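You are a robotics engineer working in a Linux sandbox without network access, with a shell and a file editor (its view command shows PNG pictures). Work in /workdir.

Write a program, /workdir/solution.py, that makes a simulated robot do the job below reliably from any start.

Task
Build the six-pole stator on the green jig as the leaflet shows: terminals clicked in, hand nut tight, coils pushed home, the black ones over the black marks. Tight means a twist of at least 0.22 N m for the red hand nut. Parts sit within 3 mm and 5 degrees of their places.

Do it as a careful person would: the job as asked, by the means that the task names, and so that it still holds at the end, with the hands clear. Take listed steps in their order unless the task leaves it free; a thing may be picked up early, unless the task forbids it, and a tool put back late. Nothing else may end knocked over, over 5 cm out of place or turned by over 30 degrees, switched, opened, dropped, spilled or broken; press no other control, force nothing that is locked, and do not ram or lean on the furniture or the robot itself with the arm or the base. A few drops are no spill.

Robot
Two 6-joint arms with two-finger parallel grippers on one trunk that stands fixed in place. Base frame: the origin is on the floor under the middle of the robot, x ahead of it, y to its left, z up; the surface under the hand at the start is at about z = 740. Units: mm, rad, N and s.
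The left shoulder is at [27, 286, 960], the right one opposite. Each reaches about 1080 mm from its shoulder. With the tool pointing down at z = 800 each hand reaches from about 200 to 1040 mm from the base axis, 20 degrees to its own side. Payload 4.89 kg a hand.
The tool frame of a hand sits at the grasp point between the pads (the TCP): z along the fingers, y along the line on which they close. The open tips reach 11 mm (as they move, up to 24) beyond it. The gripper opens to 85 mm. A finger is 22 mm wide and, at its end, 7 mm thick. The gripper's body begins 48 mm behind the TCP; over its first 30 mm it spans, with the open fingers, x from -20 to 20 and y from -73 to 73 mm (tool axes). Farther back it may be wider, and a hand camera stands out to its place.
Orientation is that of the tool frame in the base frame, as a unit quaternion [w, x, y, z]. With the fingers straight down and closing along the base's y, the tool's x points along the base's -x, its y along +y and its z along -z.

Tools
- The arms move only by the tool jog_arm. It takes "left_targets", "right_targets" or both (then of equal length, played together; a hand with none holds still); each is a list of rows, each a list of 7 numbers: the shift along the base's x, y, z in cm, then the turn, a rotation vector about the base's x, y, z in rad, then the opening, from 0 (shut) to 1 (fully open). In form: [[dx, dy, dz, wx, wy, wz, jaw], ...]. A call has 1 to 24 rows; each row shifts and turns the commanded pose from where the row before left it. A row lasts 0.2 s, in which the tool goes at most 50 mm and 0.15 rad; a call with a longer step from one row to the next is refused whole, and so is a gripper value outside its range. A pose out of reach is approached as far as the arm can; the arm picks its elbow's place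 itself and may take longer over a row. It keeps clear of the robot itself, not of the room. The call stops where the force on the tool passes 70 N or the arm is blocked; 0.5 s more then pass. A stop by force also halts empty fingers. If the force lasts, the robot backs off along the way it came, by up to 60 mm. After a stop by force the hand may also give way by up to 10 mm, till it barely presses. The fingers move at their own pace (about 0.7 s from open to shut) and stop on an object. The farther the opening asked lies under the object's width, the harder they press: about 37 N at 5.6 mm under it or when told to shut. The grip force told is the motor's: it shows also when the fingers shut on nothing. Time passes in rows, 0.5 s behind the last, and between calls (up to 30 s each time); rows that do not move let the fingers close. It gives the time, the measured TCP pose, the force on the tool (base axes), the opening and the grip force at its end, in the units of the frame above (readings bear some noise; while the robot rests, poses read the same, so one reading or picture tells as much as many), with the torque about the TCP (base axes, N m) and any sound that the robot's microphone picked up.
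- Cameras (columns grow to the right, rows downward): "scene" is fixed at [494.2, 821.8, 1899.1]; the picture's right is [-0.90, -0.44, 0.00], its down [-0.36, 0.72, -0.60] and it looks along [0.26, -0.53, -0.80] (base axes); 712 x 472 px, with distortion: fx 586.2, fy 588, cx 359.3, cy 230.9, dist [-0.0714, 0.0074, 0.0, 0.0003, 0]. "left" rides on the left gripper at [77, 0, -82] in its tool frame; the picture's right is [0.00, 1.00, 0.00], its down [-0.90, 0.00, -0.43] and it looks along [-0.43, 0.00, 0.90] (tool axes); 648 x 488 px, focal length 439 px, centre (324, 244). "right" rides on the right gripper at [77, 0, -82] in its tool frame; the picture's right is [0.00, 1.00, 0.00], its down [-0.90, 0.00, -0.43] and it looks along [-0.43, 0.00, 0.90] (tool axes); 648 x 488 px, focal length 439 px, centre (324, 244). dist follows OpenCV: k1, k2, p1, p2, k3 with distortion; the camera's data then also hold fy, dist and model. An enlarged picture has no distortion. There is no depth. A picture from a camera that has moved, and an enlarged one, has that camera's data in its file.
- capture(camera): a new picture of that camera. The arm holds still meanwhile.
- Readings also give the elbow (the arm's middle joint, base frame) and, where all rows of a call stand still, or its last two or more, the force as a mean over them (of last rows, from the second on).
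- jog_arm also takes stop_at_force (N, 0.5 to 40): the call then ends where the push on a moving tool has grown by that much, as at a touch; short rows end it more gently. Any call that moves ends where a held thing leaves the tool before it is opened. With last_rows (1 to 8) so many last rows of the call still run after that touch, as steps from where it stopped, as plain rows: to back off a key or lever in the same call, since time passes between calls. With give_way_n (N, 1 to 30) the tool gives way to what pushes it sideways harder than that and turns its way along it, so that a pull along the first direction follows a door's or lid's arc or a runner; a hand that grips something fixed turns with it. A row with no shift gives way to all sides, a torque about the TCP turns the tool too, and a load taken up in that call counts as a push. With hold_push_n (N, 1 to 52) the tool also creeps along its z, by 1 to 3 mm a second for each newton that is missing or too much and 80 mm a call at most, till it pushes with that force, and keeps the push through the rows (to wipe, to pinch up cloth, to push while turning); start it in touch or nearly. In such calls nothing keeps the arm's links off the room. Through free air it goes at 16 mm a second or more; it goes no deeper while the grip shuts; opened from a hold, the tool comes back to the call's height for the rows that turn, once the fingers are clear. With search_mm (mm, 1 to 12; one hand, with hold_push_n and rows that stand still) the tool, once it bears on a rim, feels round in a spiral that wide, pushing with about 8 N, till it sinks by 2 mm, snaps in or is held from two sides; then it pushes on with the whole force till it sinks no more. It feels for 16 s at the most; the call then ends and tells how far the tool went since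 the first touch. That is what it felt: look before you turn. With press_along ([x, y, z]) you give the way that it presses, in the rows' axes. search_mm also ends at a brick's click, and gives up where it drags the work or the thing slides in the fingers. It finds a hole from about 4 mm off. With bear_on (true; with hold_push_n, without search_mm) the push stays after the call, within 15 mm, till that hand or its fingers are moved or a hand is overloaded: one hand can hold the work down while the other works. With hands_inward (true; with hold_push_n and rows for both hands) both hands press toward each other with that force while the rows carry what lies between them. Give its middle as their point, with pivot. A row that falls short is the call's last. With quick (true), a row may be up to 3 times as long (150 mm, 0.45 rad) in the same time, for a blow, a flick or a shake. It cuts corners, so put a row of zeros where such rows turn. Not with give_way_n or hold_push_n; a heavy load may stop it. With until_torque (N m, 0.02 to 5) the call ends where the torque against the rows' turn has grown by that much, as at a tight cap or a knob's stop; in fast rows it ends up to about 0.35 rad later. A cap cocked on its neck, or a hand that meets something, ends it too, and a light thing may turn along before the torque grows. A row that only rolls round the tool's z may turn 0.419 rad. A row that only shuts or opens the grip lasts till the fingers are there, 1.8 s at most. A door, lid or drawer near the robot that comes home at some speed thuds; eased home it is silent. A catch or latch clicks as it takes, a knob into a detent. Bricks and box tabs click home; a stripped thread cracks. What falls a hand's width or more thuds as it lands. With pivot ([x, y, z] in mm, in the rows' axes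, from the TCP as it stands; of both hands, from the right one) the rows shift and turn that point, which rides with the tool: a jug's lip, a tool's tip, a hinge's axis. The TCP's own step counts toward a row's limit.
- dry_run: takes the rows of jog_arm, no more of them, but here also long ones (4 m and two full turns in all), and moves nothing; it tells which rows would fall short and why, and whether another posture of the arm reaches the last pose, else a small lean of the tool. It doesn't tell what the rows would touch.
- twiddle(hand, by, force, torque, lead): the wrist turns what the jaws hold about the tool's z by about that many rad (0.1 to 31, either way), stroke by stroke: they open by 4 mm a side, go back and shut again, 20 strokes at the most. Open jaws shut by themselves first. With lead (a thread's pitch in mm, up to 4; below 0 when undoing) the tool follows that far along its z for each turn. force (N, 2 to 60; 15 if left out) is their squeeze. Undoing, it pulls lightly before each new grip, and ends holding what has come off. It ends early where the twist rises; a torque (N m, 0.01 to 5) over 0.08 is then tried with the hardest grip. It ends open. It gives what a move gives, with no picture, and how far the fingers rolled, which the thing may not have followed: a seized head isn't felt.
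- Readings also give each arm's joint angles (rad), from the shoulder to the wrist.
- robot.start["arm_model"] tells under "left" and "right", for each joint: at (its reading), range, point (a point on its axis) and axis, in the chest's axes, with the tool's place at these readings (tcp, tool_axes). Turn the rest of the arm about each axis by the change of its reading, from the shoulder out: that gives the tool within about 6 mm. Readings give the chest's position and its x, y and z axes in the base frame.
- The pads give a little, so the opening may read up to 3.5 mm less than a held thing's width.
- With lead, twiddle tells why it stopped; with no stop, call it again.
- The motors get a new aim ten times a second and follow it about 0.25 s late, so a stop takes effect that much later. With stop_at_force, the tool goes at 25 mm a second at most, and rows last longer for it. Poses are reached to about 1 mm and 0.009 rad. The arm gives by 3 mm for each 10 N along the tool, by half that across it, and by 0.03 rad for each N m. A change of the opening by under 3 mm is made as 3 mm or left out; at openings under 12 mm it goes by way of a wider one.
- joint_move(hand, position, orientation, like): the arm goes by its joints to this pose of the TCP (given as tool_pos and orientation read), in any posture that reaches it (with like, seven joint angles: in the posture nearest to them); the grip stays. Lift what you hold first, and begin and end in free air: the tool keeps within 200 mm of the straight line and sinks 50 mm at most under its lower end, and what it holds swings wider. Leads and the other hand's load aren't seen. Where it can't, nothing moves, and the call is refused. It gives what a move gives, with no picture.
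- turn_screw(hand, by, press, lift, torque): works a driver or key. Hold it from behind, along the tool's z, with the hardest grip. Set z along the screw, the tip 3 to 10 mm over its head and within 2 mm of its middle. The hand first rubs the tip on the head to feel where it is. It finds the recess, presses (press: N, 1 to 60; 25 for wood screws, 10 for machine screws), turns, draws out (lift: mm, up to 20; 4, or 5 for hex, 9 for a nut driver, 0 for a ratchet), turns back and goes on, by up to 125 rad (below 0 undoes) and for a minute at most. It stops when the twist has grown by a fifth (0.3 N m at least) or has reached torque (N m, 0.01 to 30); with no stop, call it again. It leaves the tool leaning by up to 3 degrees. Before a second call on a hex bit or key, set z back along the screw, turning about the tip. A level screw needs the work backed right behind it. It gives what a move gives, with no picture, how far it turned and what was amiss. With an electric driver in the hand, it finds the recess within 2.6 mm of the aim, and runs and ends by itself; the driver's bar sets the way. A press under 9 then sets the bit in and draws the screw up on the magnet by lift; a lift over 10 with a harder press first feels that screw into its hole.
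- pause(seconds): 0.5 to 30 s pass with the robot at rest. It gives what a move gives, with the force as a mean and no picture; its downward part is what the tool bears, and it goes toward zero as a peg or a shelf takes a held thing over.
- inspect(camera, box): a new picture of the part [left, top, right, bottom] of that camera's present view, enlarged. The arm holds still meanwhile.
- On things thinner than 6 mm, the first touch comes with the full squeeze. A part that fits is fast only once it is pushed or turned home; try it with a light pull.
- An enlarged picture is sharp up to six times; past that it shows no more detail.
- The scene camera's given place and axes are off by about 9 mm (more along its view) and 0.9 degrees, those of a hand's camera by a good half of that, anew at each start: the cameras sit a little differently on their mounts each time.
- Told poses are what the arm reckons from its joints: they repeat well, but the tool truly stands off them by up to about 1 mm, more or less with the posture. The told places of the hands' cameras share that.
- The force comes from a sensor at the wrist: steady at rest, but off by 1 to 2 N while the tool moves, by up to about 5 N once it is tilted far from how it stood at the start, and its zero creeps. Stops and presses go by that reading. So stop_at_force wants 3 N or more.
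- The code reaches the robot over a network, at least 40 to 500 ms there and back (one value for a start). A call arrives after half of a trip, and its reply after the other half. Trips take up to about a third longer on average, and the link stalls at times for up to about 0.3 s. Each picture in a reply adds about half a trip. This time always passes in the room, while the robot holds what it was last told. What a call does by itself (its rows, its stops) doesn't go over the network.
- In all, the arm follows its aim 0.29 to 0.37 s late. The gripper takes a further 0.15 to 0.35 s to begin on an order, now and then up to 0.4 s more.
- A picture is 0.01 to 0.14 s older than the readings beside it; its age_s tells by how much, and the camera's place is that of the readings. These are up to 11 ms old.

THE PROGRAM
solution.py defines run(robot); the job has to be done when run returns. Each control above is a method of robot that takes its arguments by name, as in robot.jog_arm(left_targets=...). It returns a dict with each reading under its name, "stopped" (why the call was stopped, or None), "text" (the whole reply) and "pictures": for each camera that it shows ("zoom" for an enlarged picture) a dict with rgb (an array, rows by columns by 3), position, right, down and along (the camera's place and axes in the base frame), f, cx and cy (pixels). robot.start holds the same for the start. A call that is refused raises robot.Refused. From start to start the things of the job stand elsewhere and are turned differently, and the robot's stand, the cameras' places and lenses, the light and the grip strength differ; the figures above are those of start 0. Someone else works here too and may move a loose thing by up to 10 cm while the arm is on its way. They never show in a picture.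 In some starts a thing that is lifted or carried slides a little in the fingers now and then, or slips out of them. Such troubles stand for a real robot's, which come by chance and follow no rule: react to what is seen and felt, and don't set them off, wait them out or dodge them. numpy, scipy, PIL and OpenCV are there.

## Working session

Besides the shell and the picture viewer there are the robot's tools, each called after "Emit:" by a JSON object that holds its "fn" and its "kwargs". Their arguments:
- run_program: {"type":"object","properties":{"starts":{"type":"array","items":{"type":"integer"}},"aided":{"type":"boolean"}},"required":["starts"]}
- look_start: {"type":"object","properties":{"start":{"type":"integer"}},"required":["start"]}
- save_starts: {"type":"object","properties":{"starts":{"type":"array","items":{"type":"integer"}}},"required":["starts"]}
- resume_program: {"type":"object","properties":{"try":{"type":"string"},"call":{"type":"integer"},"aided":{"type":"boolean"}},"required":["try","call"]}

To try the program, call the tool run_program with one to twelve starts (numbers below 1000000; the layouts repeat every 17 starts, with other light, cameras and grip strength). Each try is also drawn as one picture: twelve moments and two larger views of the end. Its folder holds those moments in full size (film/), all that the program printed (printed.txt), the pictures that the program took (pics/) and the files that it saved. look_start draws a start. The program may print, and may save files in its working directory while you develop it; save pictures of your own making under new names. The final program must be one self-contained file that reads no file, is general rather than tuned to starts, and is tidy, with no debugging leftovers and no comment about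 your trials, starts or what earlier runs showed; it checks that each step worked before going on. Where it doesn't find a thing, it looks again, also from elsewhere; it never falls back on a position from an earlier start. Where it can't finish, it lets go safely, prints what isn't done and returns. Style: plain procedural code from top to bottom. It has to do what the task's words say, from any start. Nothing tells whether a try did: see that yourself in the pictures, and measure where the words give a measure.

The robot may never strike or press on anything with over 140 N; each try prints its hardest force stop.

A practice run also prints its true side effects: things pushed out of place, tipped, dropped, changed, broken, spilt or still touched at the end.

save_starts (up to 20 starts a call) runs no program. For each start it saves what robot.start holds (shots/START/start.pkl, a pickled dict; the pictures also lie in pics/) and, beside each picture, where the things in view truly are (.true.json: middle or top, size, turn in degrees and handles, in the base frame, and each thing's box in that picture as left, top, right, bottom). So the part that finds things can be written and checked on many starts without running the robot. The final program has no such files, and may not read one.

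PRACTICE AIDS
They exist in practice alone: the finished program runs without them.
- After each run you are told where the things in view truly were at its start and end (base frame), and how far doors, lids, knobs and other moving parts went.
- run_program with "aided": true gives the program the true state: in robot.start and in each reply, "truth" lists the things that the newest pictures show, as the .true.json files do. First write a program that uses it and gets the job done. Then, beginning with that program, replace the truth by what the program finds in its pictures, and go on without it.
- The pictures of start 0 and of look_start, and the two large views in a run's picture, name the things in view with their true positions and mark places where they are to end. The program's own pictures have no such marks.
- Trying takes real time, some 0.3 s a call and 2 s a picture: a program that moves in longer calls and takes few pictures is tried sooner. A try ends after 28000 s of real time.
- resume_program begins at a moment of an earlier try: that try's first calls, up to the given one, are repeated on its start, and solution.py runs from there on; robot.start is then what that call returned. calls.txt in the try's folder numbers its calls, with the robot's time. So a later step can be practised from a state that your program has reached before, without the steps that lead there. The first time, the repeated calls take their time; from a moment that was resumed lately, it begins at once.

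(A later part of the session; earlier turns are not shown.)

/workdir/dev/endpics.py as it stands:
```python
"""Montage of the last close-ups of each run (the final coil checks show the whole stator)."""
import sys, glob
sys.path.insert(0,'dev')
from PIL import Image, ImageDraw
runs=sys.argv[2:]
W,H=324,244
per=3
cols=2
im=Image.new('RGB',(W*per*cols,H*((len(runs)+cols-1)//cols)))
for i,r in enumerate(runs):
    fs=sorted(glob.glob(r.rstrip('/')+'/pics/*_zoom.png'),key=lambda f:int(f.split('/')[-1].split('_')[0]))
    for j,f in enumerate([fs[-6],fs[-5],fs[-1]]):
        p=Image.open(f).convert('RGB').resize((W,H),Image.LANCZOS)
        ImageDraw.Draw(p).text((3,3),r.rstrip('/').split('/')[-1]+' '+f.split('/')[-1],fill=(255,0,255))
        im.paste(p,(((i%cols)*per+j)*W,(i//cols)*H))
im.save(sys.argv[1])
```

View /tmp/e.png

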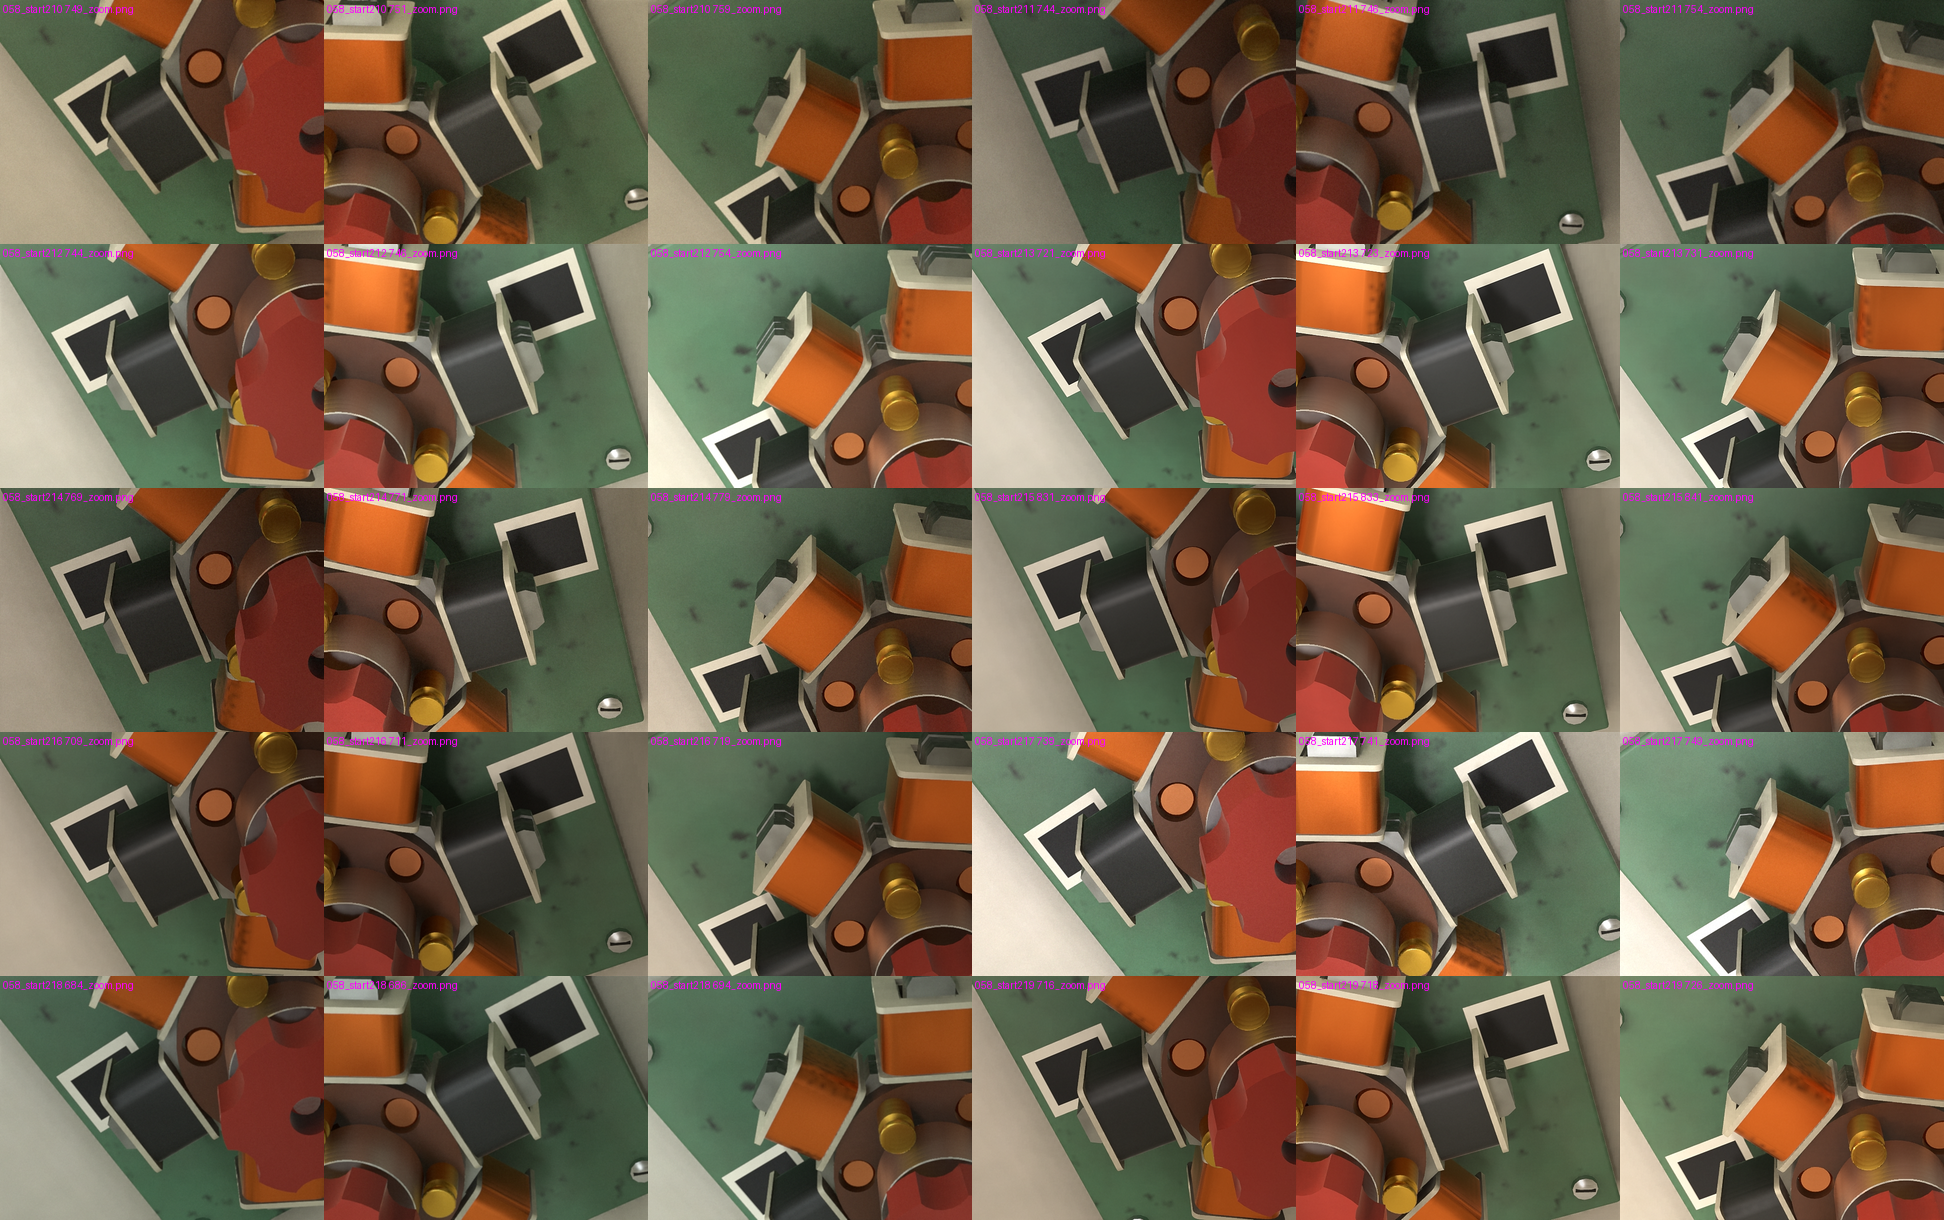

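```bash
cd /workdir; sed 's/fs\[-6\],fs\[-5\],fs\[-1\]/fs[-4],fs[-3],fs[-2]/' dev/endpics.py > dev/endpics2.py; python3 dev/endpics2.py /tmp/e2.png runs/058_start*; grep -c -i "snap\|click" runs/058_start*/calls.txt; head -c 900 runs/058_start210/calls.txt
```

```text
runs/058_start210/calls.txt:0
runs/058_start211/calls.txt:0
runs/058_start212/calls.txt:0
runs/058_start213/calls.txt:0
runs/058_start214/calls.txt:0
runs/058_start215/calls.txt:0
runs/058_start216/calls.txt:0
runs/058_start217/calls.txt:0
runs/058_start218/calls.txt:0
runs/058_start219/calls.txt:0
1 2.4 s jog_arm
2 4.4 s jog_arm
3 4.7 s capture
4 9.0 s jog_arm
5 13.3 s jog_arm
6 13.5 s inspect
7 16.9 s jog_arm
8 17.2 s inspect
9 20.6 s jog_arm
10 20.8 s inspect
11 25.2 s jog_arm
12 25.4 s inspect
13 29.4 s jog_arm
14 29.7 s inspect
15 32.9 s jog_arm
16 33.1 s inspect
17 36.3 s jog_arm
18 36.6 s inspect
19 46.5 s jog_arm
20 48.0 s jog_arm
21 52.5 s jog_arm
22 52.8 s inspect
23 55.9 s jog_arm
24 56.2 s inspect
25 59.4 s jog_arm
26 59.6 s inspect
27 63.9 s jog_arm
28 64.2 s inspect
29 68.2 s jog_arm
30 68.4 s inspect
31 71.6 s jog_arm
32 71.9 s inspect
33 75.2 s jog_arm
34 75.5 s inspect
35 85.0 s jog_arm
36 85.2 s capture
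37 88.0 s jog_arm
38 88.2 s capture
39 90.8 s jog_arm
40 91.0 s capture
41 93.6 s jog_arm
42 93.9 s capture
43 97.5 s jog_arm
44 100.5 s jog_arm
45 100.8 s capture
46 103.6 s jog_arm
47 103.9 s capture
48 106.5 s jog_arm
49 106.8 s capture
50 109.5 s jog_arm
51 109
```

View /tmp/e2.png

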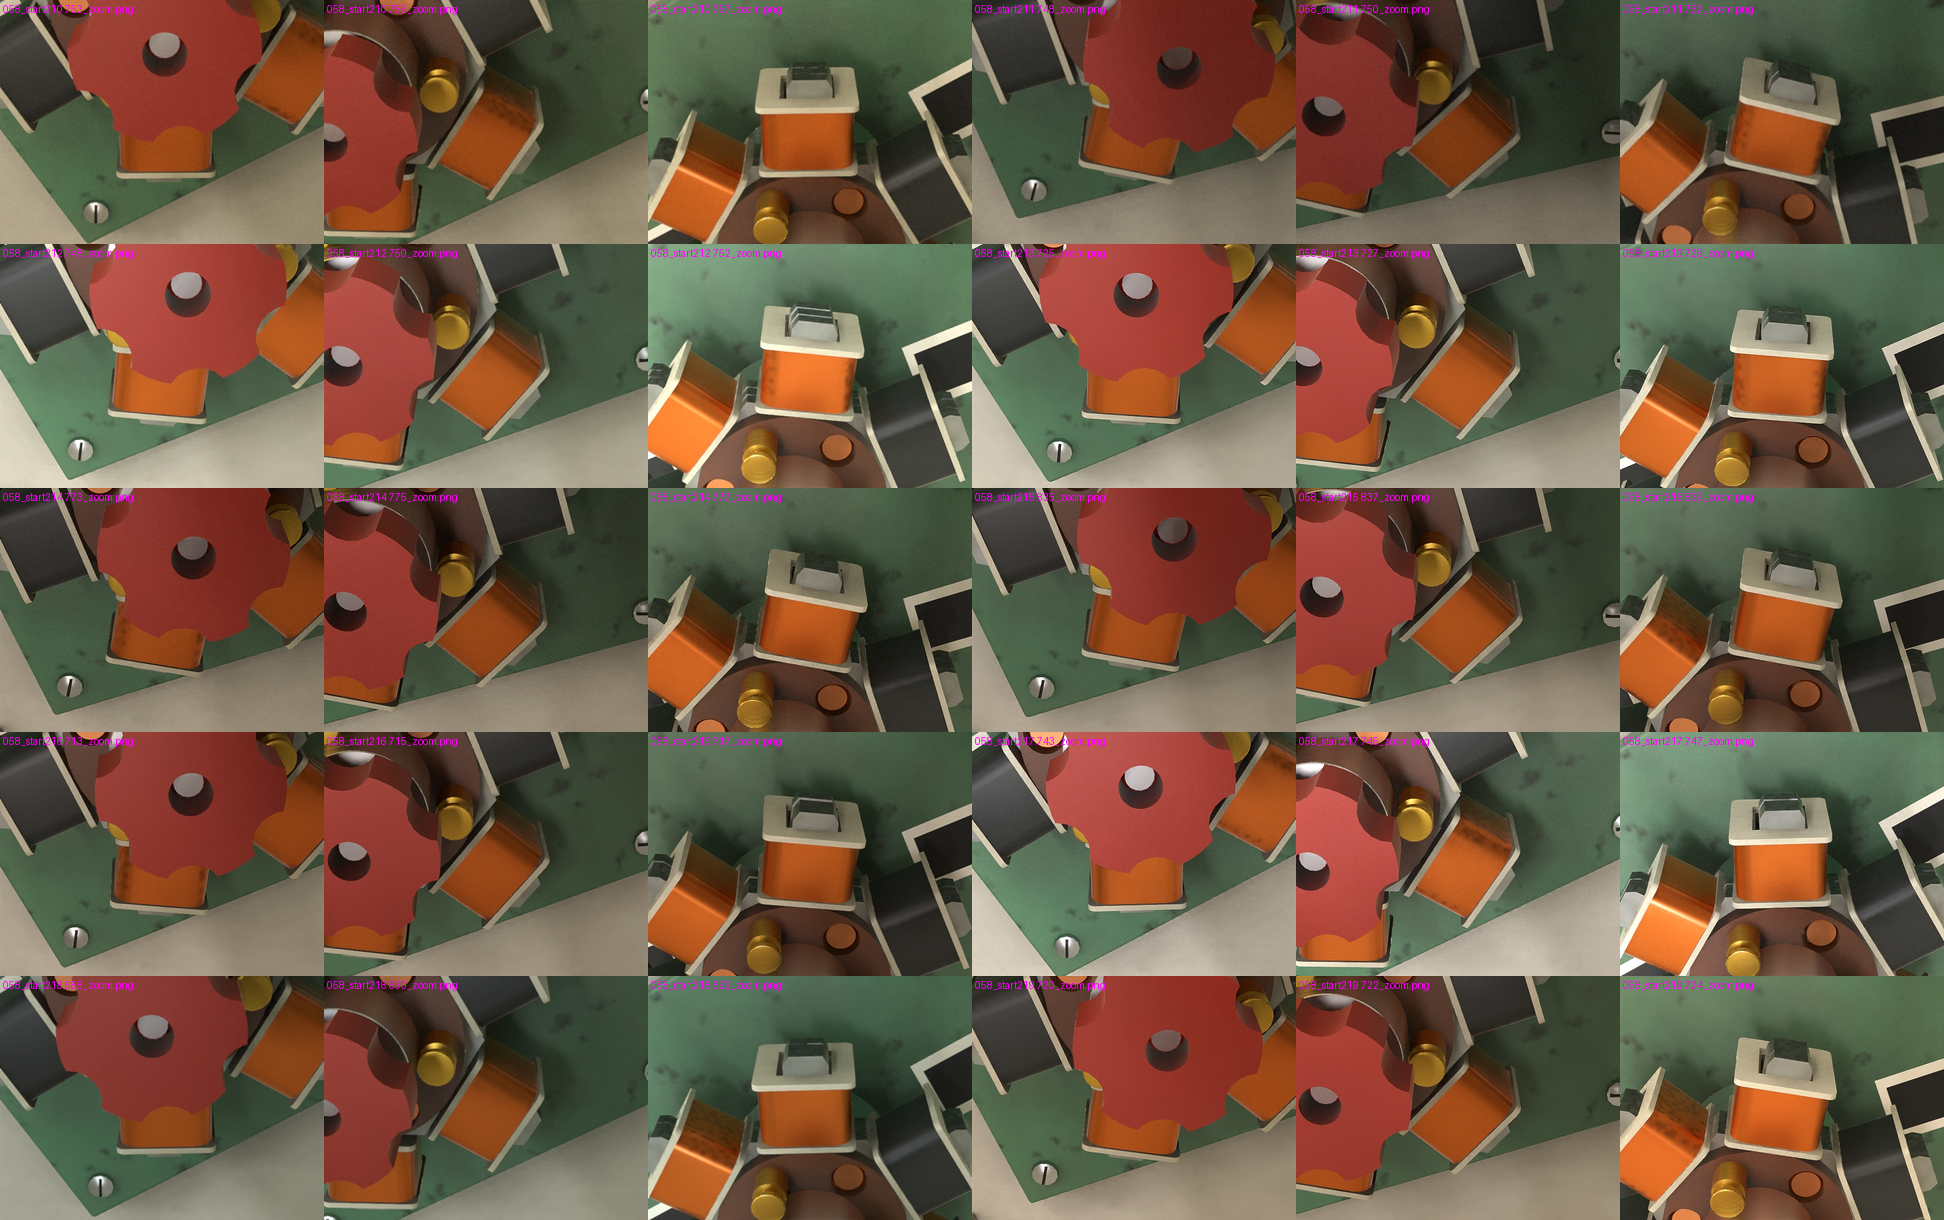

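Emit:
{"fn": "run_program", "kwargs": {"starts": [220,221,222,223,224,225,226,227,228,229]}}

```text
start 220: the program ran to its end; ended at 1744 s after 625 calls; force stops 0; side effects: none; picture: runs/059_start220/film.png
truly, at the start (base frame, mm): lamination pack middle [640.0, 235.0, 756.0], turned -78.0 degrees; lamination pack middle [670.0, 380.0, 756.0], turned -110.0 degrees; lamination pack middle [790.0, 295.0, 756.0], turned -82.0 degrees; copper rivet middle [895.0, 358.0, 752.0], turned -24.0 degrees; copper rivet middle [782.0, 449.0, 752.0], turned 179.0 degrees; copper rivet middle [535.0, -41.0, 752.0], turned -70.0 degrees; copper coil middle [550.0, -119.0, 754.0], turned 147.0 degrees; copper coil middle [614.0, -265.0, 754.0], turned -107.0 degrees; black coil middle [550.0, -1.0, 754.0], turned -112.0 degrees; copper coil middle [482.0, -258.0, 754.0], turned -73.0 degrees; copper coil middle [684.0, -158.0, 754.0], turned -177.0 degrees; black coil middle [673.0, -65.0, 754.0], turned 135.0 degrees; terminal plate middle [705.0, -310.0, 757.0], turned -75.0 degrees; clamp collar middle [635.0, -391.0, 750.0], turned 173.0 degrees; brass terminal middle [802.0, -7.0, 744.0], turned -167.0 degrees; brass terminal middle [804.0, 88.0, 749.0], turned -7.0 degrees
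truly, at the end (base frame, mm): lamination pack middle [670.0, 50.0, 791.0], turned -90.0 degrees; lamination pack middle [670.0, 50.0, 782.0], turned -90.0 degrees; lamination pack middle [670.0, 50.0, 787.0], turned -90.0 degrees; copper rivet middle [659.0, 32.0, 786.0], turned -162.0 degrees; copper rivet middle [659.0, 68.0, 786.0], turned -72.0 degrees; copper coil middle [703.0, 31.0, 786.0], turned 150.0 degrees; copper coil middle [636.0, 68.0, 786.0], turned -30.0 degrees; black coil middle [670.0, 12.0, 786.0], turned -90.0 degrees; copper coil middle [637.0, 31.0, 786.0], turned 30.0 degrees; copper coil middle [703.0, 68.0, 786.0], turned -150.0 degrees; black coil middle [670.0, 88.0, 786.0], turned 90.0 degrees; terminal plate middle [670.0, 50.0, 797.0], turned -91.0 degrees; clamp collar middle [670.0, 49.0, 810.0], turned -148.0 degrees; brass terminal middle [648.0, 50.0, 804.0], turned 154.0 degrees; red hand nut middle [670.0, 50.0, 830.0], turned 72.0 degrees; magnet cage middle [670.0, -700.0, 753.0], turned -90.0 degrees
The nut is tightened to 0.66 N m.
The stator is built.

start 221: the program ran to its end; ended at 1747 s after 704 calls; force stops 0; side effects: none; picture: runs/059_start221/film.png
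truly, at the start (base frame, mm): lamination pack middle [790.0, 285.0, 756.0], turned -78.0 degrees; lamination pack middle [820.0, 430.0, 756.0], turned -110.0 degrees; lamination pack middle [940.0, 345.0, 756.0], turned -82.0 degrees; copper rivet middle [923.0, 127.0, 752.0], turned 12.0 degrees; copper rivet middle [985.0, 36.0, 752.0], turned 134.0 degrees; copper rivet middle [732.0, 189.0, 752.0], turned 177.0 degrees; copper coil middle [795.0, -59.0, 754.0], turned -180.0 degrees; copper coil middle [715.0, 68.0, 754.0], turned 167.0 degrees; black coil middle [718.0, -260.0, 754.0], turned -88.0 degrees; copper coil middle [884.0, 235.0, 754.0], turned -149.0 degrees; copper coil middle [807.0, -168.0, 754.0], turned 84.0 degrees; black coil middle [1032.0, -149.0, 754.0], turned 109.0 degrees; terminal plate middle [855.0, -260.0, 757.0], turned -75.0 degrees; clamp collar middle [847.0, -7.0, 750.0], turned 55.0 degrees; brass terminal middle [705.0, -144.0, 744.0], turned -64.0 degrees; brass terminal middle [799.0, -121.0, 744.0], turned 44.0 degrees
truly, at the end (base frame, mm): lamination pack middle [820.0, 100.0, 791.0], turned -90.0 degrees; lamination pack middle [820.0, 100.0, 782.0], turned -90.0 degrees; lamination pack middle [820.0, 100.0, 787.0], turned -90.0 degrees; copper rivet middle [841.0, 100.0, 786.0], turned -8.0 degrees; copper rivet middle [809.0, 118.0, 786.0], turned 134.0 degrees; copper rivet middle [809.0, 82.0, 786.0], turned -129.0 degrees; copper coil middle [787.0, 119.0, 786.0], turned 150.0 degrees; copper coil middle [853.0, 81.0, 786.0], turned 150.0 degrees; black coil middle [820.0, 138.0, 786.0], turned -90.0 degrees; copper coil middle [787.0, 81.0, 786.0], turned -150.0 degrees; copper coil middle [853.0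, 119.0, 786.0], turned 30.0 degrees; black coil middle [820.0, 62.0, 786.0], turned 90.0 degrees; terminal plate middle [819.0, 100.0, 797.0], turned -91.0 degrees; clamp collar middle [820.0, 100.0, 810.0], turned 90.0 degrees; brass terminal middle [830.0, 118.0, 804.0], turned -149.0 degrees; brass terminal middle [798.0, 100.0, 804.0], turned 91.0 degrees
The nut is tightened to 0.78 N m.
The stator is built.

start 222: the program ran to its end; ended at 1791 s after 647 calls; force stops 0; side effects: none; picture: runs/059_start222/film.png
truly, at the start (base frame, mm): lamination pack middle [640.0, 185.0, 756.0], turned -78.0 degrees; lamination pack middle [670.0, 330.0, 756.0], turned -110.0 degrees; lamination pack middle [790.0, 245.0, 756.0], turned -82.0 degrees; copper rivet middle [766.0, 147.0, 752.0], turned 19.0 degrees; copper rivet middle [714.0, -83.0, 752.0], turned 23.0 degrees; copper rivet middle [622.0, -83.0, 752.0], turned 18.0 degrees; copper coil middle [842.0, -338.0, 754.0], turned 136.0 degrees; copper coil middle [804.0, -62.0, 754.0], turned -41.0 degrees; black coil middle [515.0, -229.0, 754.0], turned 169.0 degrees; copper coil middle [561.0, -64.0, 754.0], turned 122.0 degrees; copper coil middle [705.0, -218.0, 754.0], turned 1.0 degrees; black coil middle [844.0, -10.0, 754.0], turned 129.0 degrees; terminal plate middle [705.0, -360.0, 757.0], turned -75.0 degrees; clamp collar middle [458.0, -46.0, 750.0], turned -123.0 degrees; brass terminal middle [617.0, -232.0, 744.0], turned -27.0 degrees; brass terminal middle [543.0, 14.0, 744.0], turned 83.0 degrees
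truly, at the end (base frame, mm): lamination pack middle [670.0, 0.0, 787.0], turned -90.0 degrees; lamination pack middle [670.0, 0.0, 782.0], turned -90.0 degrees; lamination pack middle [670.0, 0.0, 791.0], turned -90.0 degrees; copper rivet middle [691.0, 0.0, 786.0], turned 3.0 degrees; copper rivet middle [659.0, -18.0, 786.0], turned 79.0 degrees; copper rivet middle [659.0, 18.0, 786.0], turned 4.0 degrees; copper coil middle [637.0, -20.0, 786.0], turned -150.0 degrees; copper coil middle [704.0, 18.0, 786.0], turned 30.0 degrees; black coil middle [671.0, 38.0, 786.0], turned 90.0 degrees; copper coil middle [637.0, 18.0, 786.0], turned 150.0 degrees; copper coil middle [703.0, -20.0, 786.0], turned -30.0 degrees; black coil middle [671.0, -38.0, 786.0], turned 90.0 degrees; terminal plate middle [670.0, 0.0, 797.0], turned -90.0 degrees; clamp collar middle [670.0, 1.0, 810.0], turned -112.0 degrees; brass terminal middle [681.0, 18.0, 804.0], turned -154.0 degrees; brass terminal middle [648.0, 0.0, 804.0], turned 148.0 degrees
The nut is tightened to 0.74 N m.
The stator is built.

start 223: the program ran to its end; ended at 1922 s after 672 calls; force stops 0; side effects: none; picture: runs/059_start223/film.png
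truly, at the start (base frame, mm): lamination pack middle [690.0, 235.0, 756.0], turned -78.0 degrees; lamination pack middle [720.0, 380.0, 756.0], turned -110.0 degrees; lamination pack middle [840.0, 295.0, 756.0], turned -82.0 degrees; copper rivet middle [839.0, -228.0, 752.0], turned -44.0 degrees; copper rivet middle [511.0, -6.0, 752.0], turned -69.0 degrees; copper rivet middle [827.0, 2.0, 752.0], turned 179.0 degrees; copper coil middle [750.0, -207.0, 754.0], turned 130.0 degrees; copper coil middle [602.0, 132.0, 754.0], turned -28.0 degrees; black coil middle [882.0, -229.0, 754.0], turned -33.0 degrees; copper coil middle [816.0, 203.0, 754.0], turned 114.0 degrees; copper coil middle [605.0, 29.0, 754.0], turned -94.0 degrees; black coil middle [674.0, -228.0, 754.0], turned -161.0 degrees; terminal plate middle [755.0, -310.0, 757.0], turned -75.0 degrees; clamp collar middle [692.0, -120.0, 750.0], turned -18.0 degrees; brass terminal middle [838.0, 38.0, 744.0], turned -17.0 degrees; brass terminal middle [741.0, 143.0, 744.0], turned -60.0 degrees
truly, at the end (base frame, mm): lamination pack middle [720.0, 50.0, 791.0], turned -90.0 degrees; lamination pack middle [720.0, 50.0, 782.0], turned -90.0 degrees; lamination pack middle [720.0, 50.0, 787.0], turned -90.0 degrees; copper rivet middle [709.0, 31.0, 786.0], turned -9.0 degrees; copper rivet middle [709.0, 68.0, 786.0], turned 172.0 degrees; copper coil middle [754.0, 31.0, 786.0], turned 150.0 degrees; copper coil middle [687.0, 68.0, 786.0], turned -30.0 degrees; black coil middle [720.0, 88.0, 786.0], turned 90.0 degrees; copper coil middle [687.0, 31.0, 786.0], turned -150.0 degrees; copper coil middle [753.0, 69.0, 786.0], turned 30.0 degrees; black coil middle [720.0, 12.0, 786.0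], turned 90.0 degrees; terminal plate middle [720.0, 50.0, 797.0], turned -90.0 degrees; clamp collar middle [721.0, 50.0, 810.0], turned -1.0 degrees; brass terminal middle [730.0, 31.0, 804.0], turned -168.0 degrees; brass terminal middle [698.0, 50.0, 804.0], turned 165.0 degrees; red hand nut middle [720.0, 50.0, 830.0], turned -87.0 degrees
The nut is tightened to 0.78 N m.
The left hand has lost or missed a copper coil.
The stator is built.

start 224: the program ran to its end; ended at 1874 s after 687 calls; force stops 0; side effects: none; picture: runs/059_start224/film.png
truly, at the start (base frame, mm): lamination pack middle [640.0, 185.0, 756.0], turned -78.0 degrees; lamination pack middle [670.0, 330.0, 756.0], turned -110.0 degrees; lamination pack middle [790.0, 245.0, 756.0], turned -82.0 degrees; copper rivet middle [778.0, -20.0, 752.0], turned 142.0 degrees; copper rivet middle [858.0, 110.0, 757.0], turned -61.0 degrees; copper rivet middle [845.0, -7.0, 752.0], turned 42.0 degrees; copper coil middle [651.0, -273.0, 754.0], turned 6.0 degrees; copper coil middle [454.0, -238.0, 754.0], turned 157.0 degrees; black coil middle [593.0, -251.0, 754.0], turned 35.0 degrees; copper coil middle [741.0, -290.0, 754.0], turned -69.0 degrees; copper coil middle [843.0, -179.0, 754.0], turned -4.0 degrees; black coil middle [792.0, -430.0, 754.0], turned 64.0 degrees; terminal plate middle [705.0, -360.0, 757.0], turned -75.0 degrees; clamp collar middle [897.0, -319.0, 750.0], turned 134.0 degrees; brass terminal middle [470.0, -178.0, 744.0], turned 72.0 degrees; brass terminal middle [537.0, -322.0, 744.0], turned -59.0 degrees
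truly, at the end (base frame, mm): lamination pack middle [670.0, -1.0, 791.0], turned -90.0 degrees; lamination pack middle [670.0, -1.0, 782.0], turned -90.0 degrees; lamination pack middle [670.0, -1.0, 787.0], turned -90.0 degrees; copper rivet middle [659.0, 18.0, 786.0], turned 135.0 degrees; copper rivet middle [659.0, -19.0, 786.0], turned 123.0 degrees; copper coil middle [637.0, 18.0, 786.0], turned -30.0 degrees; copper coil middle [637.0, -19.0, 786.0], turned -150.0 degrees; black coil middle [670.0, -39.0, 786.0], turned -90.0 degrees; copper coil middle [704.0, -19.0, 786.0], turned -30.0 degrees; terminal plate middle [670.0, 0.0, 797.0], turned -90.0 degrees; clamp collar middle [670.0, -1.0, 810.0], turned 162.0 degrees; brass terminal middle [681.0, -19.0, 804.0], turned 162.0 degrees; brass terminal middle [648.0, -1.0, 804.0], turned 127.0 degrees; red hand nut middle [670.0, 0.0, 830.0], turned 6.0 degrees; magnet cage middle [670.0, -750.0, 753.0], turned -90.0 degrees
The right hand has lost or missed a terminal.
The left hand has lost or missed a terminal.
The nut is tightened to 0.80 N m.
The left hand has lost or missed a copper coil.
The stator is built.

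start 225: the program ran to its end; ended at 1653 s after 651 calls; force stops 0; side effects: none; picture: runs/059_start225/film.png
truly, at the start (base frame, mm): lamination pack middle [690.0, 235.0, 756.0], turned -78.0 degrees; lamination pack middle [720.0, 380.0, 756.0], turned -110.0 degrees; lamination pack middle [840.0, 295.0, 756.0], turned -82.0 degrees; copper rivet middle [896.0, 101.0, 757.0], turned -117.0 degrees; copper rivet middle [635.0, 107.0, 752.0], turned -28.0 degrees; copper rivet middle [749.0, -143.0, 752.0], turned 78.0 degrees; copper coil middle [595.0, -31.0, 754.0], turned -125.0 degrees; copper coil middle [513.0, -116.0, 754.0], turned 58.0 degrees; black coil middle [915.0, -313.0, 754.0], turned 13.0 degrees; copper coil middle [567.0, 111.0, 754.0], turned 80.0 degrees; copper coil middle [874.0, -45.0, 754.0], turned -57.0 degrees; black coil middle [742.0, -233.0, 754.0], turned 49.0 degrees; terminal plate middle [755.0, -310.0, 757.0], turned -75.0 degrees; clamp collar middle [635.0, -125.0, 750.0], turned 127.0 degrees; brass terminal middle [935.0, -155.0, 744.0], turned 40.0 degrees; brass terminal middle [674.0, -72.0, 744.0], turned 160.0 degrees
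truly, at the end (base frame, mm): lamination pack middle [720.0, 50.0, 787.0], turned -90.0 degrees; lamination pack middle [719.0, 50.0, 782.0], turned -90.0 degrees; lamination pack middle [720.0, 50.0, 791.0], turned -90.0 degrees; copper rivet middle [709.0, 32.0, 786.0], turned -53.0 degrees; copper rivet middle [709.0, 68.0, 786.0], turned -44.0 degrees; copper coil middle [753.0, 31.0, 786.0], turned 150.0 degrees; copper coil middle [753.0, 68.0, 786.0], turned -150.0 degrees; black coil middle [719.0, 88.0, 786.0], turned 90.0 degrees; copper coil middle [687.0, 31.0, 786.0], turned -150.0 degrees; copper coil middle [686.0, 68.0, 786.0], turned -30.0 degrees; black coil middle [720.0, 12.0, 786.0], turned 90.0 degrees; terminal plate middle [720.0, 50.0, 797.0], turned -90.0 degrees; clamp collar middle [720.0, 50.0, 810.0], turned 148.0 degrees; brass terminal middle [698.0, 50.0, 804.0], turned -141.0 degrees; brass terminal middle [730.0, 69.0, 804.0], turned -151.0 degrees; red hand nut middle [720.0, 50.0, 830.0], turned 128.0 degrees
The nut is tightened to 0.75 N m.
The stator is built.

start 226: the program ran to its end; ended at 1739 s after 710 calls; force stops 0; side effects: none; picture: runs/059_start226/film.png
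truly, at the start (base frame, mm): lamination pack middle [690.0, 335.0, 756.0], turned -78.0 degrees; lamination pack middle [720.0, 480.0, 756.0], turned -110.0 degrees; lamination pack middle [840.0, 395.0, 756.0], turned -82.0 degrees; copper rivet middle [747.0, -5.0, 752.0], turned -129.0 degrees; copper rivet middle [612.0, 204.0, 752.0], turned 101.0 degrees; copper rivet middle [829.0, 126.0, 752.0], turned 1.0 degrees; copper coil middle [590.0, 39.0, 754.0], turned 23.0 degrees; copper coil middle [889.0, -151.0, 754.0], turned 53.0 degrees; black coil middle [665.0, -82.0, 754.0], turned -24.0 degrees; copper coil middle [856.0, -269.0, 754.0], turned -5.0 degrees; copper coil middle [599.0, 253.0, 754.0], turned -123.0 degrees; black coil middle [939.0, -148.0, 754.0], turned -59.0 degrees; terminal plate middle [754.0, -211.0, 757.0], turned -79.0 degrees; clamp collar middle [853.0, 67.0, 750.0], turned -12.0 degrees; brass terminal middle [705.0, -10.0, 744.0], turned 146.0 degrees; brass terminal middle [742.0, 43.0, 744.0], turned -124.0 degrees
truly, at the end (base frame, mm): lamination pack middle [720.0, 150.0, 782.0], turned 90.0 degrees; lamination pack middle [720.0, 150.0, 787.0], turned -90.0 degrees; lamination pack middle [720.0, 150.0, 791.0], turned -90.0 degrees; copper rivet middle [709.0, 132.0, 786.0], turned -73.0 degrees; copper rivet middle [709.0, 168.0, 786.0], turned 67.0 degrees; copper coil middle [753.0, 169.0, 786.0], turned 30.0 degrees; copper coil middle [753.0, 132.0, 786.0], turned -30.0 degrees; black coil middle [720.0, 112.0, 786.0], turned -90.0 degrees; copper coil middle [687.0, 169.0, 786.0], turned -30.0 degrees; copper coil middle [687.0, 132.0, 786.0], turned -150.0 degrees; black coil middle [721.0, 188.0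, 786.0], turned -90.0 degrees; terminal plate middle [720.0, 150.0, 797.0], turned -89.0 degrees; clamp collar middle [720.0, 150.0, 810.0], turned -30.0 degrees; brass terminal middle [698.0, 150.0, 804.0], turned 163.0 degrees; brass terminal middle [730.0, 169.0, 804.0], turned -148.0 degrees; brass terminal middle [731.0, 132.0, 804.0], turned -134.0 degrees
The left hand has lost or missed a pack.
The right hand has lost or missed a terminal.
The nut is tightened to 0.76 N m.
The stator is built.

start 227: the program ran to its end; ended at 2414 s after 804 calls; force stops 0; side effects: none; picture: runs/059_start227/film.png
truly, at the start (base frame, mm): lamination pack middle [740.0, 185.0, 756.0], turned -78.0 degrees; lamination pack middle [770.0, 330.0, 756.0], turned -110.0 degrees; lamination pack middle [890.0, 245.0, 756.0], turned -82.0 degrees; copper rivet middle [702.0, -211.0, 752.0], turned 39.0 degrees; copper rivet middle [844.0, 106.0, 752.0], turned 48.0 degrees; copper rivet middle [932.0, 163.0, 752.0], turned -130.0 degrees; copper coil middle [877.0, -349.0, 754.0], turned -117.0 degrees; copper coil middle [977.0, -246.0, 754.0], turned 74.0 degrees; black coil middle [695.0, -334.0, 754.0], turned -147.0 degrees; copper coil middle [568.0, 61.0, 754.0], turned 139.0 degrees; copper coil middle [915.0, -9.0, 754.0], turned -173.0 degrees; black coil middle [904.0, -71.0, 754.0], turned 100.0 degrees; terminal plate middle [805.0, -360.0, 757.0], turned -75.0 degrees; clamp collar middle [788.0, -129.0, 750.0], turned -78.0 degrees; brass terminal middle [984.0, -332.0, 744.0], turned -172.0 degrees; brass terminal middle [877.0, 5.0, 744.0], turned 64.0 degrees
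truly, at the end (base frame, mm): lamination pack middle [770.0, 0.0, 791.0], turned -90.0 degrees; lamination pack middle [770.0, 0.0, 782.0], turned -90.0 degrees; lamination pack middle [770.0, 0.0, 787.0], turned -90.0 degrees; copper rivet middle [760.0, -18.0, 786.0], turned 38.0 degrees; copper rivet middle [760.0, 19.0, 786.0], turned 22.0 degrees; copper rivet middle [791.0, 0.0, 786.0], turned -161.0 degrees; copper coil middle [877.0, -349.0, 754.0], turned -117.0 degrees; copper coil middle [977.0, -246.0, 754.0], turned 74.0 degrees; black coil middle [695.0, -334.0, 754.0], turned -147.0 degrees; copper coil middle [568.0, 61.0, 754.0], turned 139.0 degrees; copper coil middle [915.0, -9.0, 754.0], turned -173.0 degrees; black coil middle [904.0, -71.0, 754.0], turned 100.0 degrees; terminal plate middle [770.0, 0.0, 797.0], turned -90.0 degrees; clamp collar middle [770.0, 1.0, 810.0], turned -71.0 degrees; brass terminal middle [780.0, -18.0, 804.0], turned 103.0 degrees; brass terminal middle [780.0, 19.0, 804.0], turned 44.0 degrees
The left hand has lost or missed a terminal.
The right hand has lost or missed a terminal.
The left hand has lost or missed a terminal.
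The left hand has lost or missed a nut.
Not done: 1 x nut not fitted; 2 x black coil not fitted; 4 x copper coil not fitted

start 228: the program ran to its end; ended at 2064 s after 690 calls; force stops 0; side effects: none; picture: runs/059_start228/film.png
truly, at the start (base frame, mm): lamination pack middle [790.0, 385.0, 756.0], turned -78.0 degrees; lamination pack middle [820.0, 530.0, 756.0], turned -110.0 degrees; lamination pack middle [940.0, 445.0, 756.0], turned -82.0 degrees; copper rivet middle [871.0, 336.0, 752.0], turned -57.0 degrees; copper rivet middle [710.0, 184.0, 752.0], turned -105.0 degrees; copper rivet middle [940.0, 45.0, 757.0], turned 33.0 degrees; copper coil middle [967.0, -263.0, 754.0], turned 29.0 degrees; copper coil middle [694.0, 297.0, 754.0], turned 25.0 degrees; black coil middle [972.0, 193.0, 754.0], turned -164.0 degrees; copper coil middle [861.0, 23.0, 754.0], turned -167.0 degrees; copper coil middle [699.0, 60.0, 754.0], turned 89.0 degrees; black coil middle [898.0, -78.0, 754.0], turned -122.0 degrees; terminal plate middle [855.0, -160.0, 757.0], turned -75.0 degrees; clamp collar middle [660.0, -84.0, 750.0], turned 117.0 degrees; brass terminal middle [818.0, 42.0, 744.0], turned -131.0 degrees; brass terminal middle [910.0, 333.0, 744.0], turned -26.0 degrees
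truly, at the end (base frame, mm): lamination pack middle [820.0, 200.0, 787.0], turned -90.0 degrees; lamination pack middle [820.0, 200.0, 782.0], turned -90.0 degrees; lamination pack middle [820.0, 200.0, 791.0], turned -90.0 degrees; copper rivet middle [810.0, 218.0, 786.0], turned -91.0 degrees; copper rivet middle [810.0, 182.0, 786.0], turned 66.0 degrees; copper coil middle [853.0, 181.0, 786.0], turned -30.0 degrees; copper coil middle [787.0, 219.0, 786.0], turned -30.0 degrees; black coil middle [820.0, 238.0, 786.0], turned 90.0 degrees; copper coil middle [787.0, 181.0, 786.0], turned -150.0 degrees; copper coil middle [853.0, 219.0, 786.0], turned -150.0 degrees; black coil middle [820.0, 162.0, 786.0], turned -90.0 degrees; terminal plate middle [820.0, 200.0, 797.0], turned -90.0 degrees; clamp collar middle [820.0, 199.0, 810.0], turned 147.0 degrees; brass terminal middle [798.0, 200.0, 804.0], turned -178.0 degrees; brass terminal middle [831.0, 181.0, 804.0], turned 76.0 degrees; red hand nut middle [820.0, 200.0, 830.0], turned -51.0 degrees
The left hand has lost or missed a pack.
The nut is tightened to 0.75 N m.
The right hand has lost or missed a copper coil.
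The stator is built.

start 229: the program ran to its end; ended at 1763 s after 690 calls; force stops 0; side effects: none; picture: runs/059_start229/film.png
truly, at the start (base frame, mm): lamination pack middle [740.0, 285.0, 756.0], turned -78.0 degrees; lamination pack middle [770.0, 430.0, 756.0], turned -110.0 degrees; lamination pack middle [890.0, 345.0, 756.0], turned -82.0 degrees; copper rivet middle [756.0, -120.0, 752.0], turned 108.0 degrees; copper rivet middle [860.0, 184.0, 752.0], turned -53.0 degrees; copper rivet middle [965.0, 457.0, 752.0], turned -69.0 degrees; copper coil middle [950.0, -261.0, 754.0], turned -46.0 degrees; copper coil middle [901.0, 91.0, 754.0], turned 143.0 degrees; black coil middle [941.0, 9.0, 754.0], turned 10.0 degrees; copper coil middle [846.0, -139.0, 754.0], turned -159.0 degrees; copper coil middle [606.0, -117.0, 754.0], turned -54.0 degrees; black coil middle [643.0, -257.0, 754.0], turned 5.0 degrees; terminal plate middle [806.0, -262.0, 757.0], turned -74.0 degrees; clamp collar middle [894.0, -200.0, 750.0], turned 59.0 degrees; brass terminal middle [862.0, 242.0, 744.0], turned -67.0 degrees; brass terminal middle [963.0, -115.0, 744.0], turned 121.0 degrees
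truly, at the end (base frame, mm): lamination pack middle [770.0, 100.0, 787.0], turned -90.0 degrees; lamination pack middle [770.0, 100.0, 782.0], turned -90.0 degrees; lamination pack middle [770.0, 100.0, 791.0], turned -90.0 degrees; copper rivet middle [759.0, 82.0, 786.0], turned -14.0 degrees; copper rivet middle [760.0, 118.0, 786.0], turned -117.0 degrees; copper coil middle [804.0, 118.0, 786.0], turned 30.0 degrees; copper coil middle [737.0, 81.0, 786.0], turned -150.0 degrees; black coil middle [770.0, 138.0, 786.0], turned -90.0 degrees; copper coil middle [737.0, 119.0, 786.0], turned 150.0 degrees; copper coil middle [803.0, 81.0, 786.0], turned -30.0 degrees; black coil middle [771.0, 62.0, 786.0], turned -90.0 degrees; terminal plate middle [770.0, 100.0, 797.0], turned -91.0 degrees; clamp collar middle [770.0, 100.0, 810.0], turned 71.0 degrees; brass terminal middle [749.0, 100.0, 804.0], turned -162.0 degrees; brass terminal middle [781.0, 118.0, 804.0], turned -140.0 degrees; red hand nut middle [770.0, 100.0, 830.0], turned -111.0 degrees
The nut is tightened to 0.72 N m.
The stator is built.
```

```bash
cd /workdir; md5sum solution.py; ls runs/059_start227/pics | tail -150 | tr '\n' ' '; echo; awk '$1>=560' runs/059_start227/calls.txt | tr '\n' ';' | sed 's/jog_arm/j/g; s/ s / /g' | cut -c1-4200
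```

```text
d190c8d2c806c0b328bc56ea29eb332d  solution.py
669_left.json 669_left.png 671_left.json 671_left.png 672_zoom.json 672_zoom.png 674_zoom.json 674_zoom.png 676_zoom.json 676_zoom.png 683_left.json 683_left.png 685_left.json 685_left.png 687_left.json 687_left.png 690_left.json 690_left.png 691_zoom.json 691_zoom.png 693_zoom.json 693_zoom.png 695_zoom.json 695_zoom.png 702_left.json 702_left.png 704_left.json 704_left.png 706_left.json 706_left.png 708_left.json 708_left.png 709_zoom.json 709_zoom.png 711_zoom.json 711_zoom.png 713_zoom.json 713_zoom.png 721_left.json 721_left.png 723_left.json 723_left.png 725_left.json 725_left.png 727_left.json 727_left.png 728_zoom.json 728_zoom.png 730_zoom.json 730_zoom.png 732_zoom.json 732_zoom.png 739_left.json 739_left.png 741_left.json 741_left.png 743_left.json 743_left.png 746_left.json 746_left.png 747_zoom.json 747_zoom.png 749_zoom.json 749_zoom.png 751_zoom.json 751_zoom.png 758_left.json 758_left.png 760_left.json 760_left.png 762_left.json 762_left.png 764_left.json 764_left.png 765_zoom.json 765_zoom.png 767_zoom.json 767_zoom.png 769_zoom.json 769_zoom.png 776_left.json 776_left.png 778_left.json 778_left.png 781_left.json 781_left.png 783_left.json 783_left.png 784_zoom.json 784_zoom.png 786_zoom.json 786_zoom.png 788_zoom.json 788_zoom.png 795_left.json 795_left.png 797_left.json 797_left.png 799_left.json 799_left.png 801_left.json 801_left.png 802_zoom.json 802_zoom.png 804_zoom.json 804_zoom.png 807_zoom.json 807_zoom.png 814_left.json 814_left.png 816_left.json 816_left.png 818_left.json 818_left.png 820_left.json 820_left.png 821_zoom.json 821_zoom.png 823_zoom.json 823_zoom.png 825_zoom.json 825_zoom.png 832_left.json 832_left.png 834_left.json 834_left.png 836_left.json 836_left.png 839_left.json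 839_left.png 840_zoom.json 840_zoom.png 842_zoom.json 842_zoom.png 844_zoom.json 844_zoom.png 851_left.json 851_left.png 853_left.json 853_left.png 855_left.json 855_left.png 857_left.json 857_left.png 858_zoom.json 858_zoom.png 860_zoom.json 860_zoom.png 862_zoom.json 862_zoom.png 
560 1448.5 j;561 1454.1 j;562 1454.3 inspect;563 1459.1 j;564 1460.6 j;565 1462.3 j;566 1466.9 j;567 1471.4 j;568 1471.6 capture;569 1472.4 inspect;570 1475.9 j;571 1476.1 inspect;572 1481.1 j;573 1481.3 inspect;574 1485.8 j;575 1488.2 j;576 1490.5 j;577 1493.5 j;578 1493.7 inspect;579 1496.5 j;580 1496.7 inspect;581 1500.0 j;582 1570.3 twiddle;583 1572.7 twiddle;584 1574.4 j;585 1576.1 j;586 1577.9 j;587 1583.0 j;588 1583.2 capture;589 1587.7 j;590 1587.9 capture;591 1592.4 j;592 1592.6 capture;593 1627.0 j;594 1627.2 capture;595 1628.3 inspect;596 1632.6 j;597 1632.8 inspect;598 1638.7 j;599 1638.9 inspect;600 1643.4 j;601 1645.6 j;602 1647.1 j;603 1648.6 j;604 1650.3 j;605 1654.4 j;606 1654.6 capture;607 1659.1 j;608 1659.3 capture;609 1663.8 j;610 1664.0 capture;611 1693.8 j;612 1694.0 capture;613 1695.0 inspect;614 1699.2 j;615 1699.5 inspect;616 1705.0 j;617 1705.2 inspect;618 1709.7 j;619 1711.9 j;620 1713.4 j;621 1715.1 j;622 1716.8 j;623 1722.3 j;624 1722.6 capture;625 1727.0 j;626 1727.2 capture;627 1731.7 j;628 1731.9 capture;629 1766.3 j;630 1766.5 capture;631 1767.6 inspect;632 1771.9 j;633 1772.1 inspect;634 1776.4 j;635 1776.6 inspect;636 1781.2 j;637 1783.6 j;638 1785.0 j;639 1786.8 j;640 1788.5 j;641 1791.0 j;642 1791.2 capture;643 1795.7 j;644 1796.1 capture;645 1800.5 j;646 1800.8 capture;647 1831.6 j;648 1831.8 capture;649 1833.0 inspect;650 1837.3 j;651 1837.5 inspect;652 1843.6 j;653 1843.8 inspect;654 1848.3 j;655 1850.7 j;656 1852.2 j;657 1853.7 j;658 1855.4 j;659 1859.5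 j;660 1859.8 capture;661 1864.2 j;662 1864.4 capture;663 1868.8 j;664 1869.1 capture;665 1901.6 j;666 1901.8 capture;667 1902.9 inspect;668 1907.2 j;669 1907.5 inspect;670 1913.2 j;671 1913.4 inspect;672 1918.0 j;673 1920.7 j;674 1922.2 j;675 1923.8 j;676 1925.5 j;677 1931.1 j;678 1931.3 capture;679 1935.7 j;680 1935.9 capture;681 1940.4 j;682 1940.6 capture;683 1974.6 j;684 1974.8 capture;685 1975.8 inspect;686 1980.1 j;687 1980.3 inspect;688 1984.5 j;689 1984.8 inspect;690 1989.2 j;691 1991.6 j;692 1993.0 j;693 1994.5 j;694 1996.2 j;695 1998.8 j;696 1999.0 capture;697 2003.5 j;698 2003.7 capture;699 2008.1 j;700 2008.3 capture;701 2041.1 j;702 2041.3 capture;703 2042.3 inspect;704 2046.6 j;705 2046.8 inspect;706 2053.8 j;707 2054.0 inspect;708 2058.5 j;709 2060.8 j;710 2062.3 j;711 2063.8 j;712 2065.5 j;713 2069.7 j;714 2069.9 capture;715 2074.4 j;716 2074.6 capture;717 2079.0 j;718 2079.2 capture;719 2109.7 j;720 2109.9 capture;721 2110.9 inspect;722 2115.2 j;723 2115.5 inspect;724 2121.2 j;725 2121.4 inspect;726 2125.9 j;727 2128.3 j;728 2129.8 j;729 2131.2 j;730 2133.0 j;731 2138.5 j;732 2138.7 capture;733 2143.1 j;734 2143.3 capture;735 2147.8 j;736 2148.0 capture;737 2180.5 j;738 2180.8 capture;739 2181.7 inspect;740 2186.0 j;741 2186.2 inspect;742 2190.6 j;743 2190.8 inspect;744 2195.6 j;745 2197.9 j;746 2199.4 j;747 2200.9 j;748 2202.6 j;749 2205.1 j;750 2205.3 capture;751 2209.8 j;752 2210.0 capture;753 2214.4 j;754 2214.7 capture;755 2249.1 j;756 2249.3 capture;757 2250.5 inspect;758 2253.6 j;759 2253.8 inspect;760 2260.8 j;761 2261.0 inspect;762 2265.6 j;763 2267.1 j;764 2268.5 j;765 2270.0 j;766 2271.7 j;767 2276.5 j;768 2276.7 capture;769 2281.2 j;770 2281.4 capture;771 2285.8 j;772 2286.1 capture;773 2320.4 j;774 2320.7 capture;775 2321.9 inspect;776 2325.0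 j;777 2325.2 inspect;778 2330.0 j;779 2330.2 inspect;780 2334.7 j;781 2336.3 j;782 2337.7 j;783 2339.2 j;784 2340.9 j;785 2344.3 j;786 2344.5 capture;787 2348.9 j;788 2349.1 capture;789 2353.6 j;790 2353.8 capture;791 2384.3 j;792 2384.6 capture;793 2385.6 inspect;794 2388.7 j;795 2388.9 inspect;796 2395.8 j;797 2396.0 inspect;798 2400.5 j;799 2402.2 j;800 2403.7 j;801 2405.6 j;802 2407.3 j;803 2411.8 j;804 2413.7 j;
```

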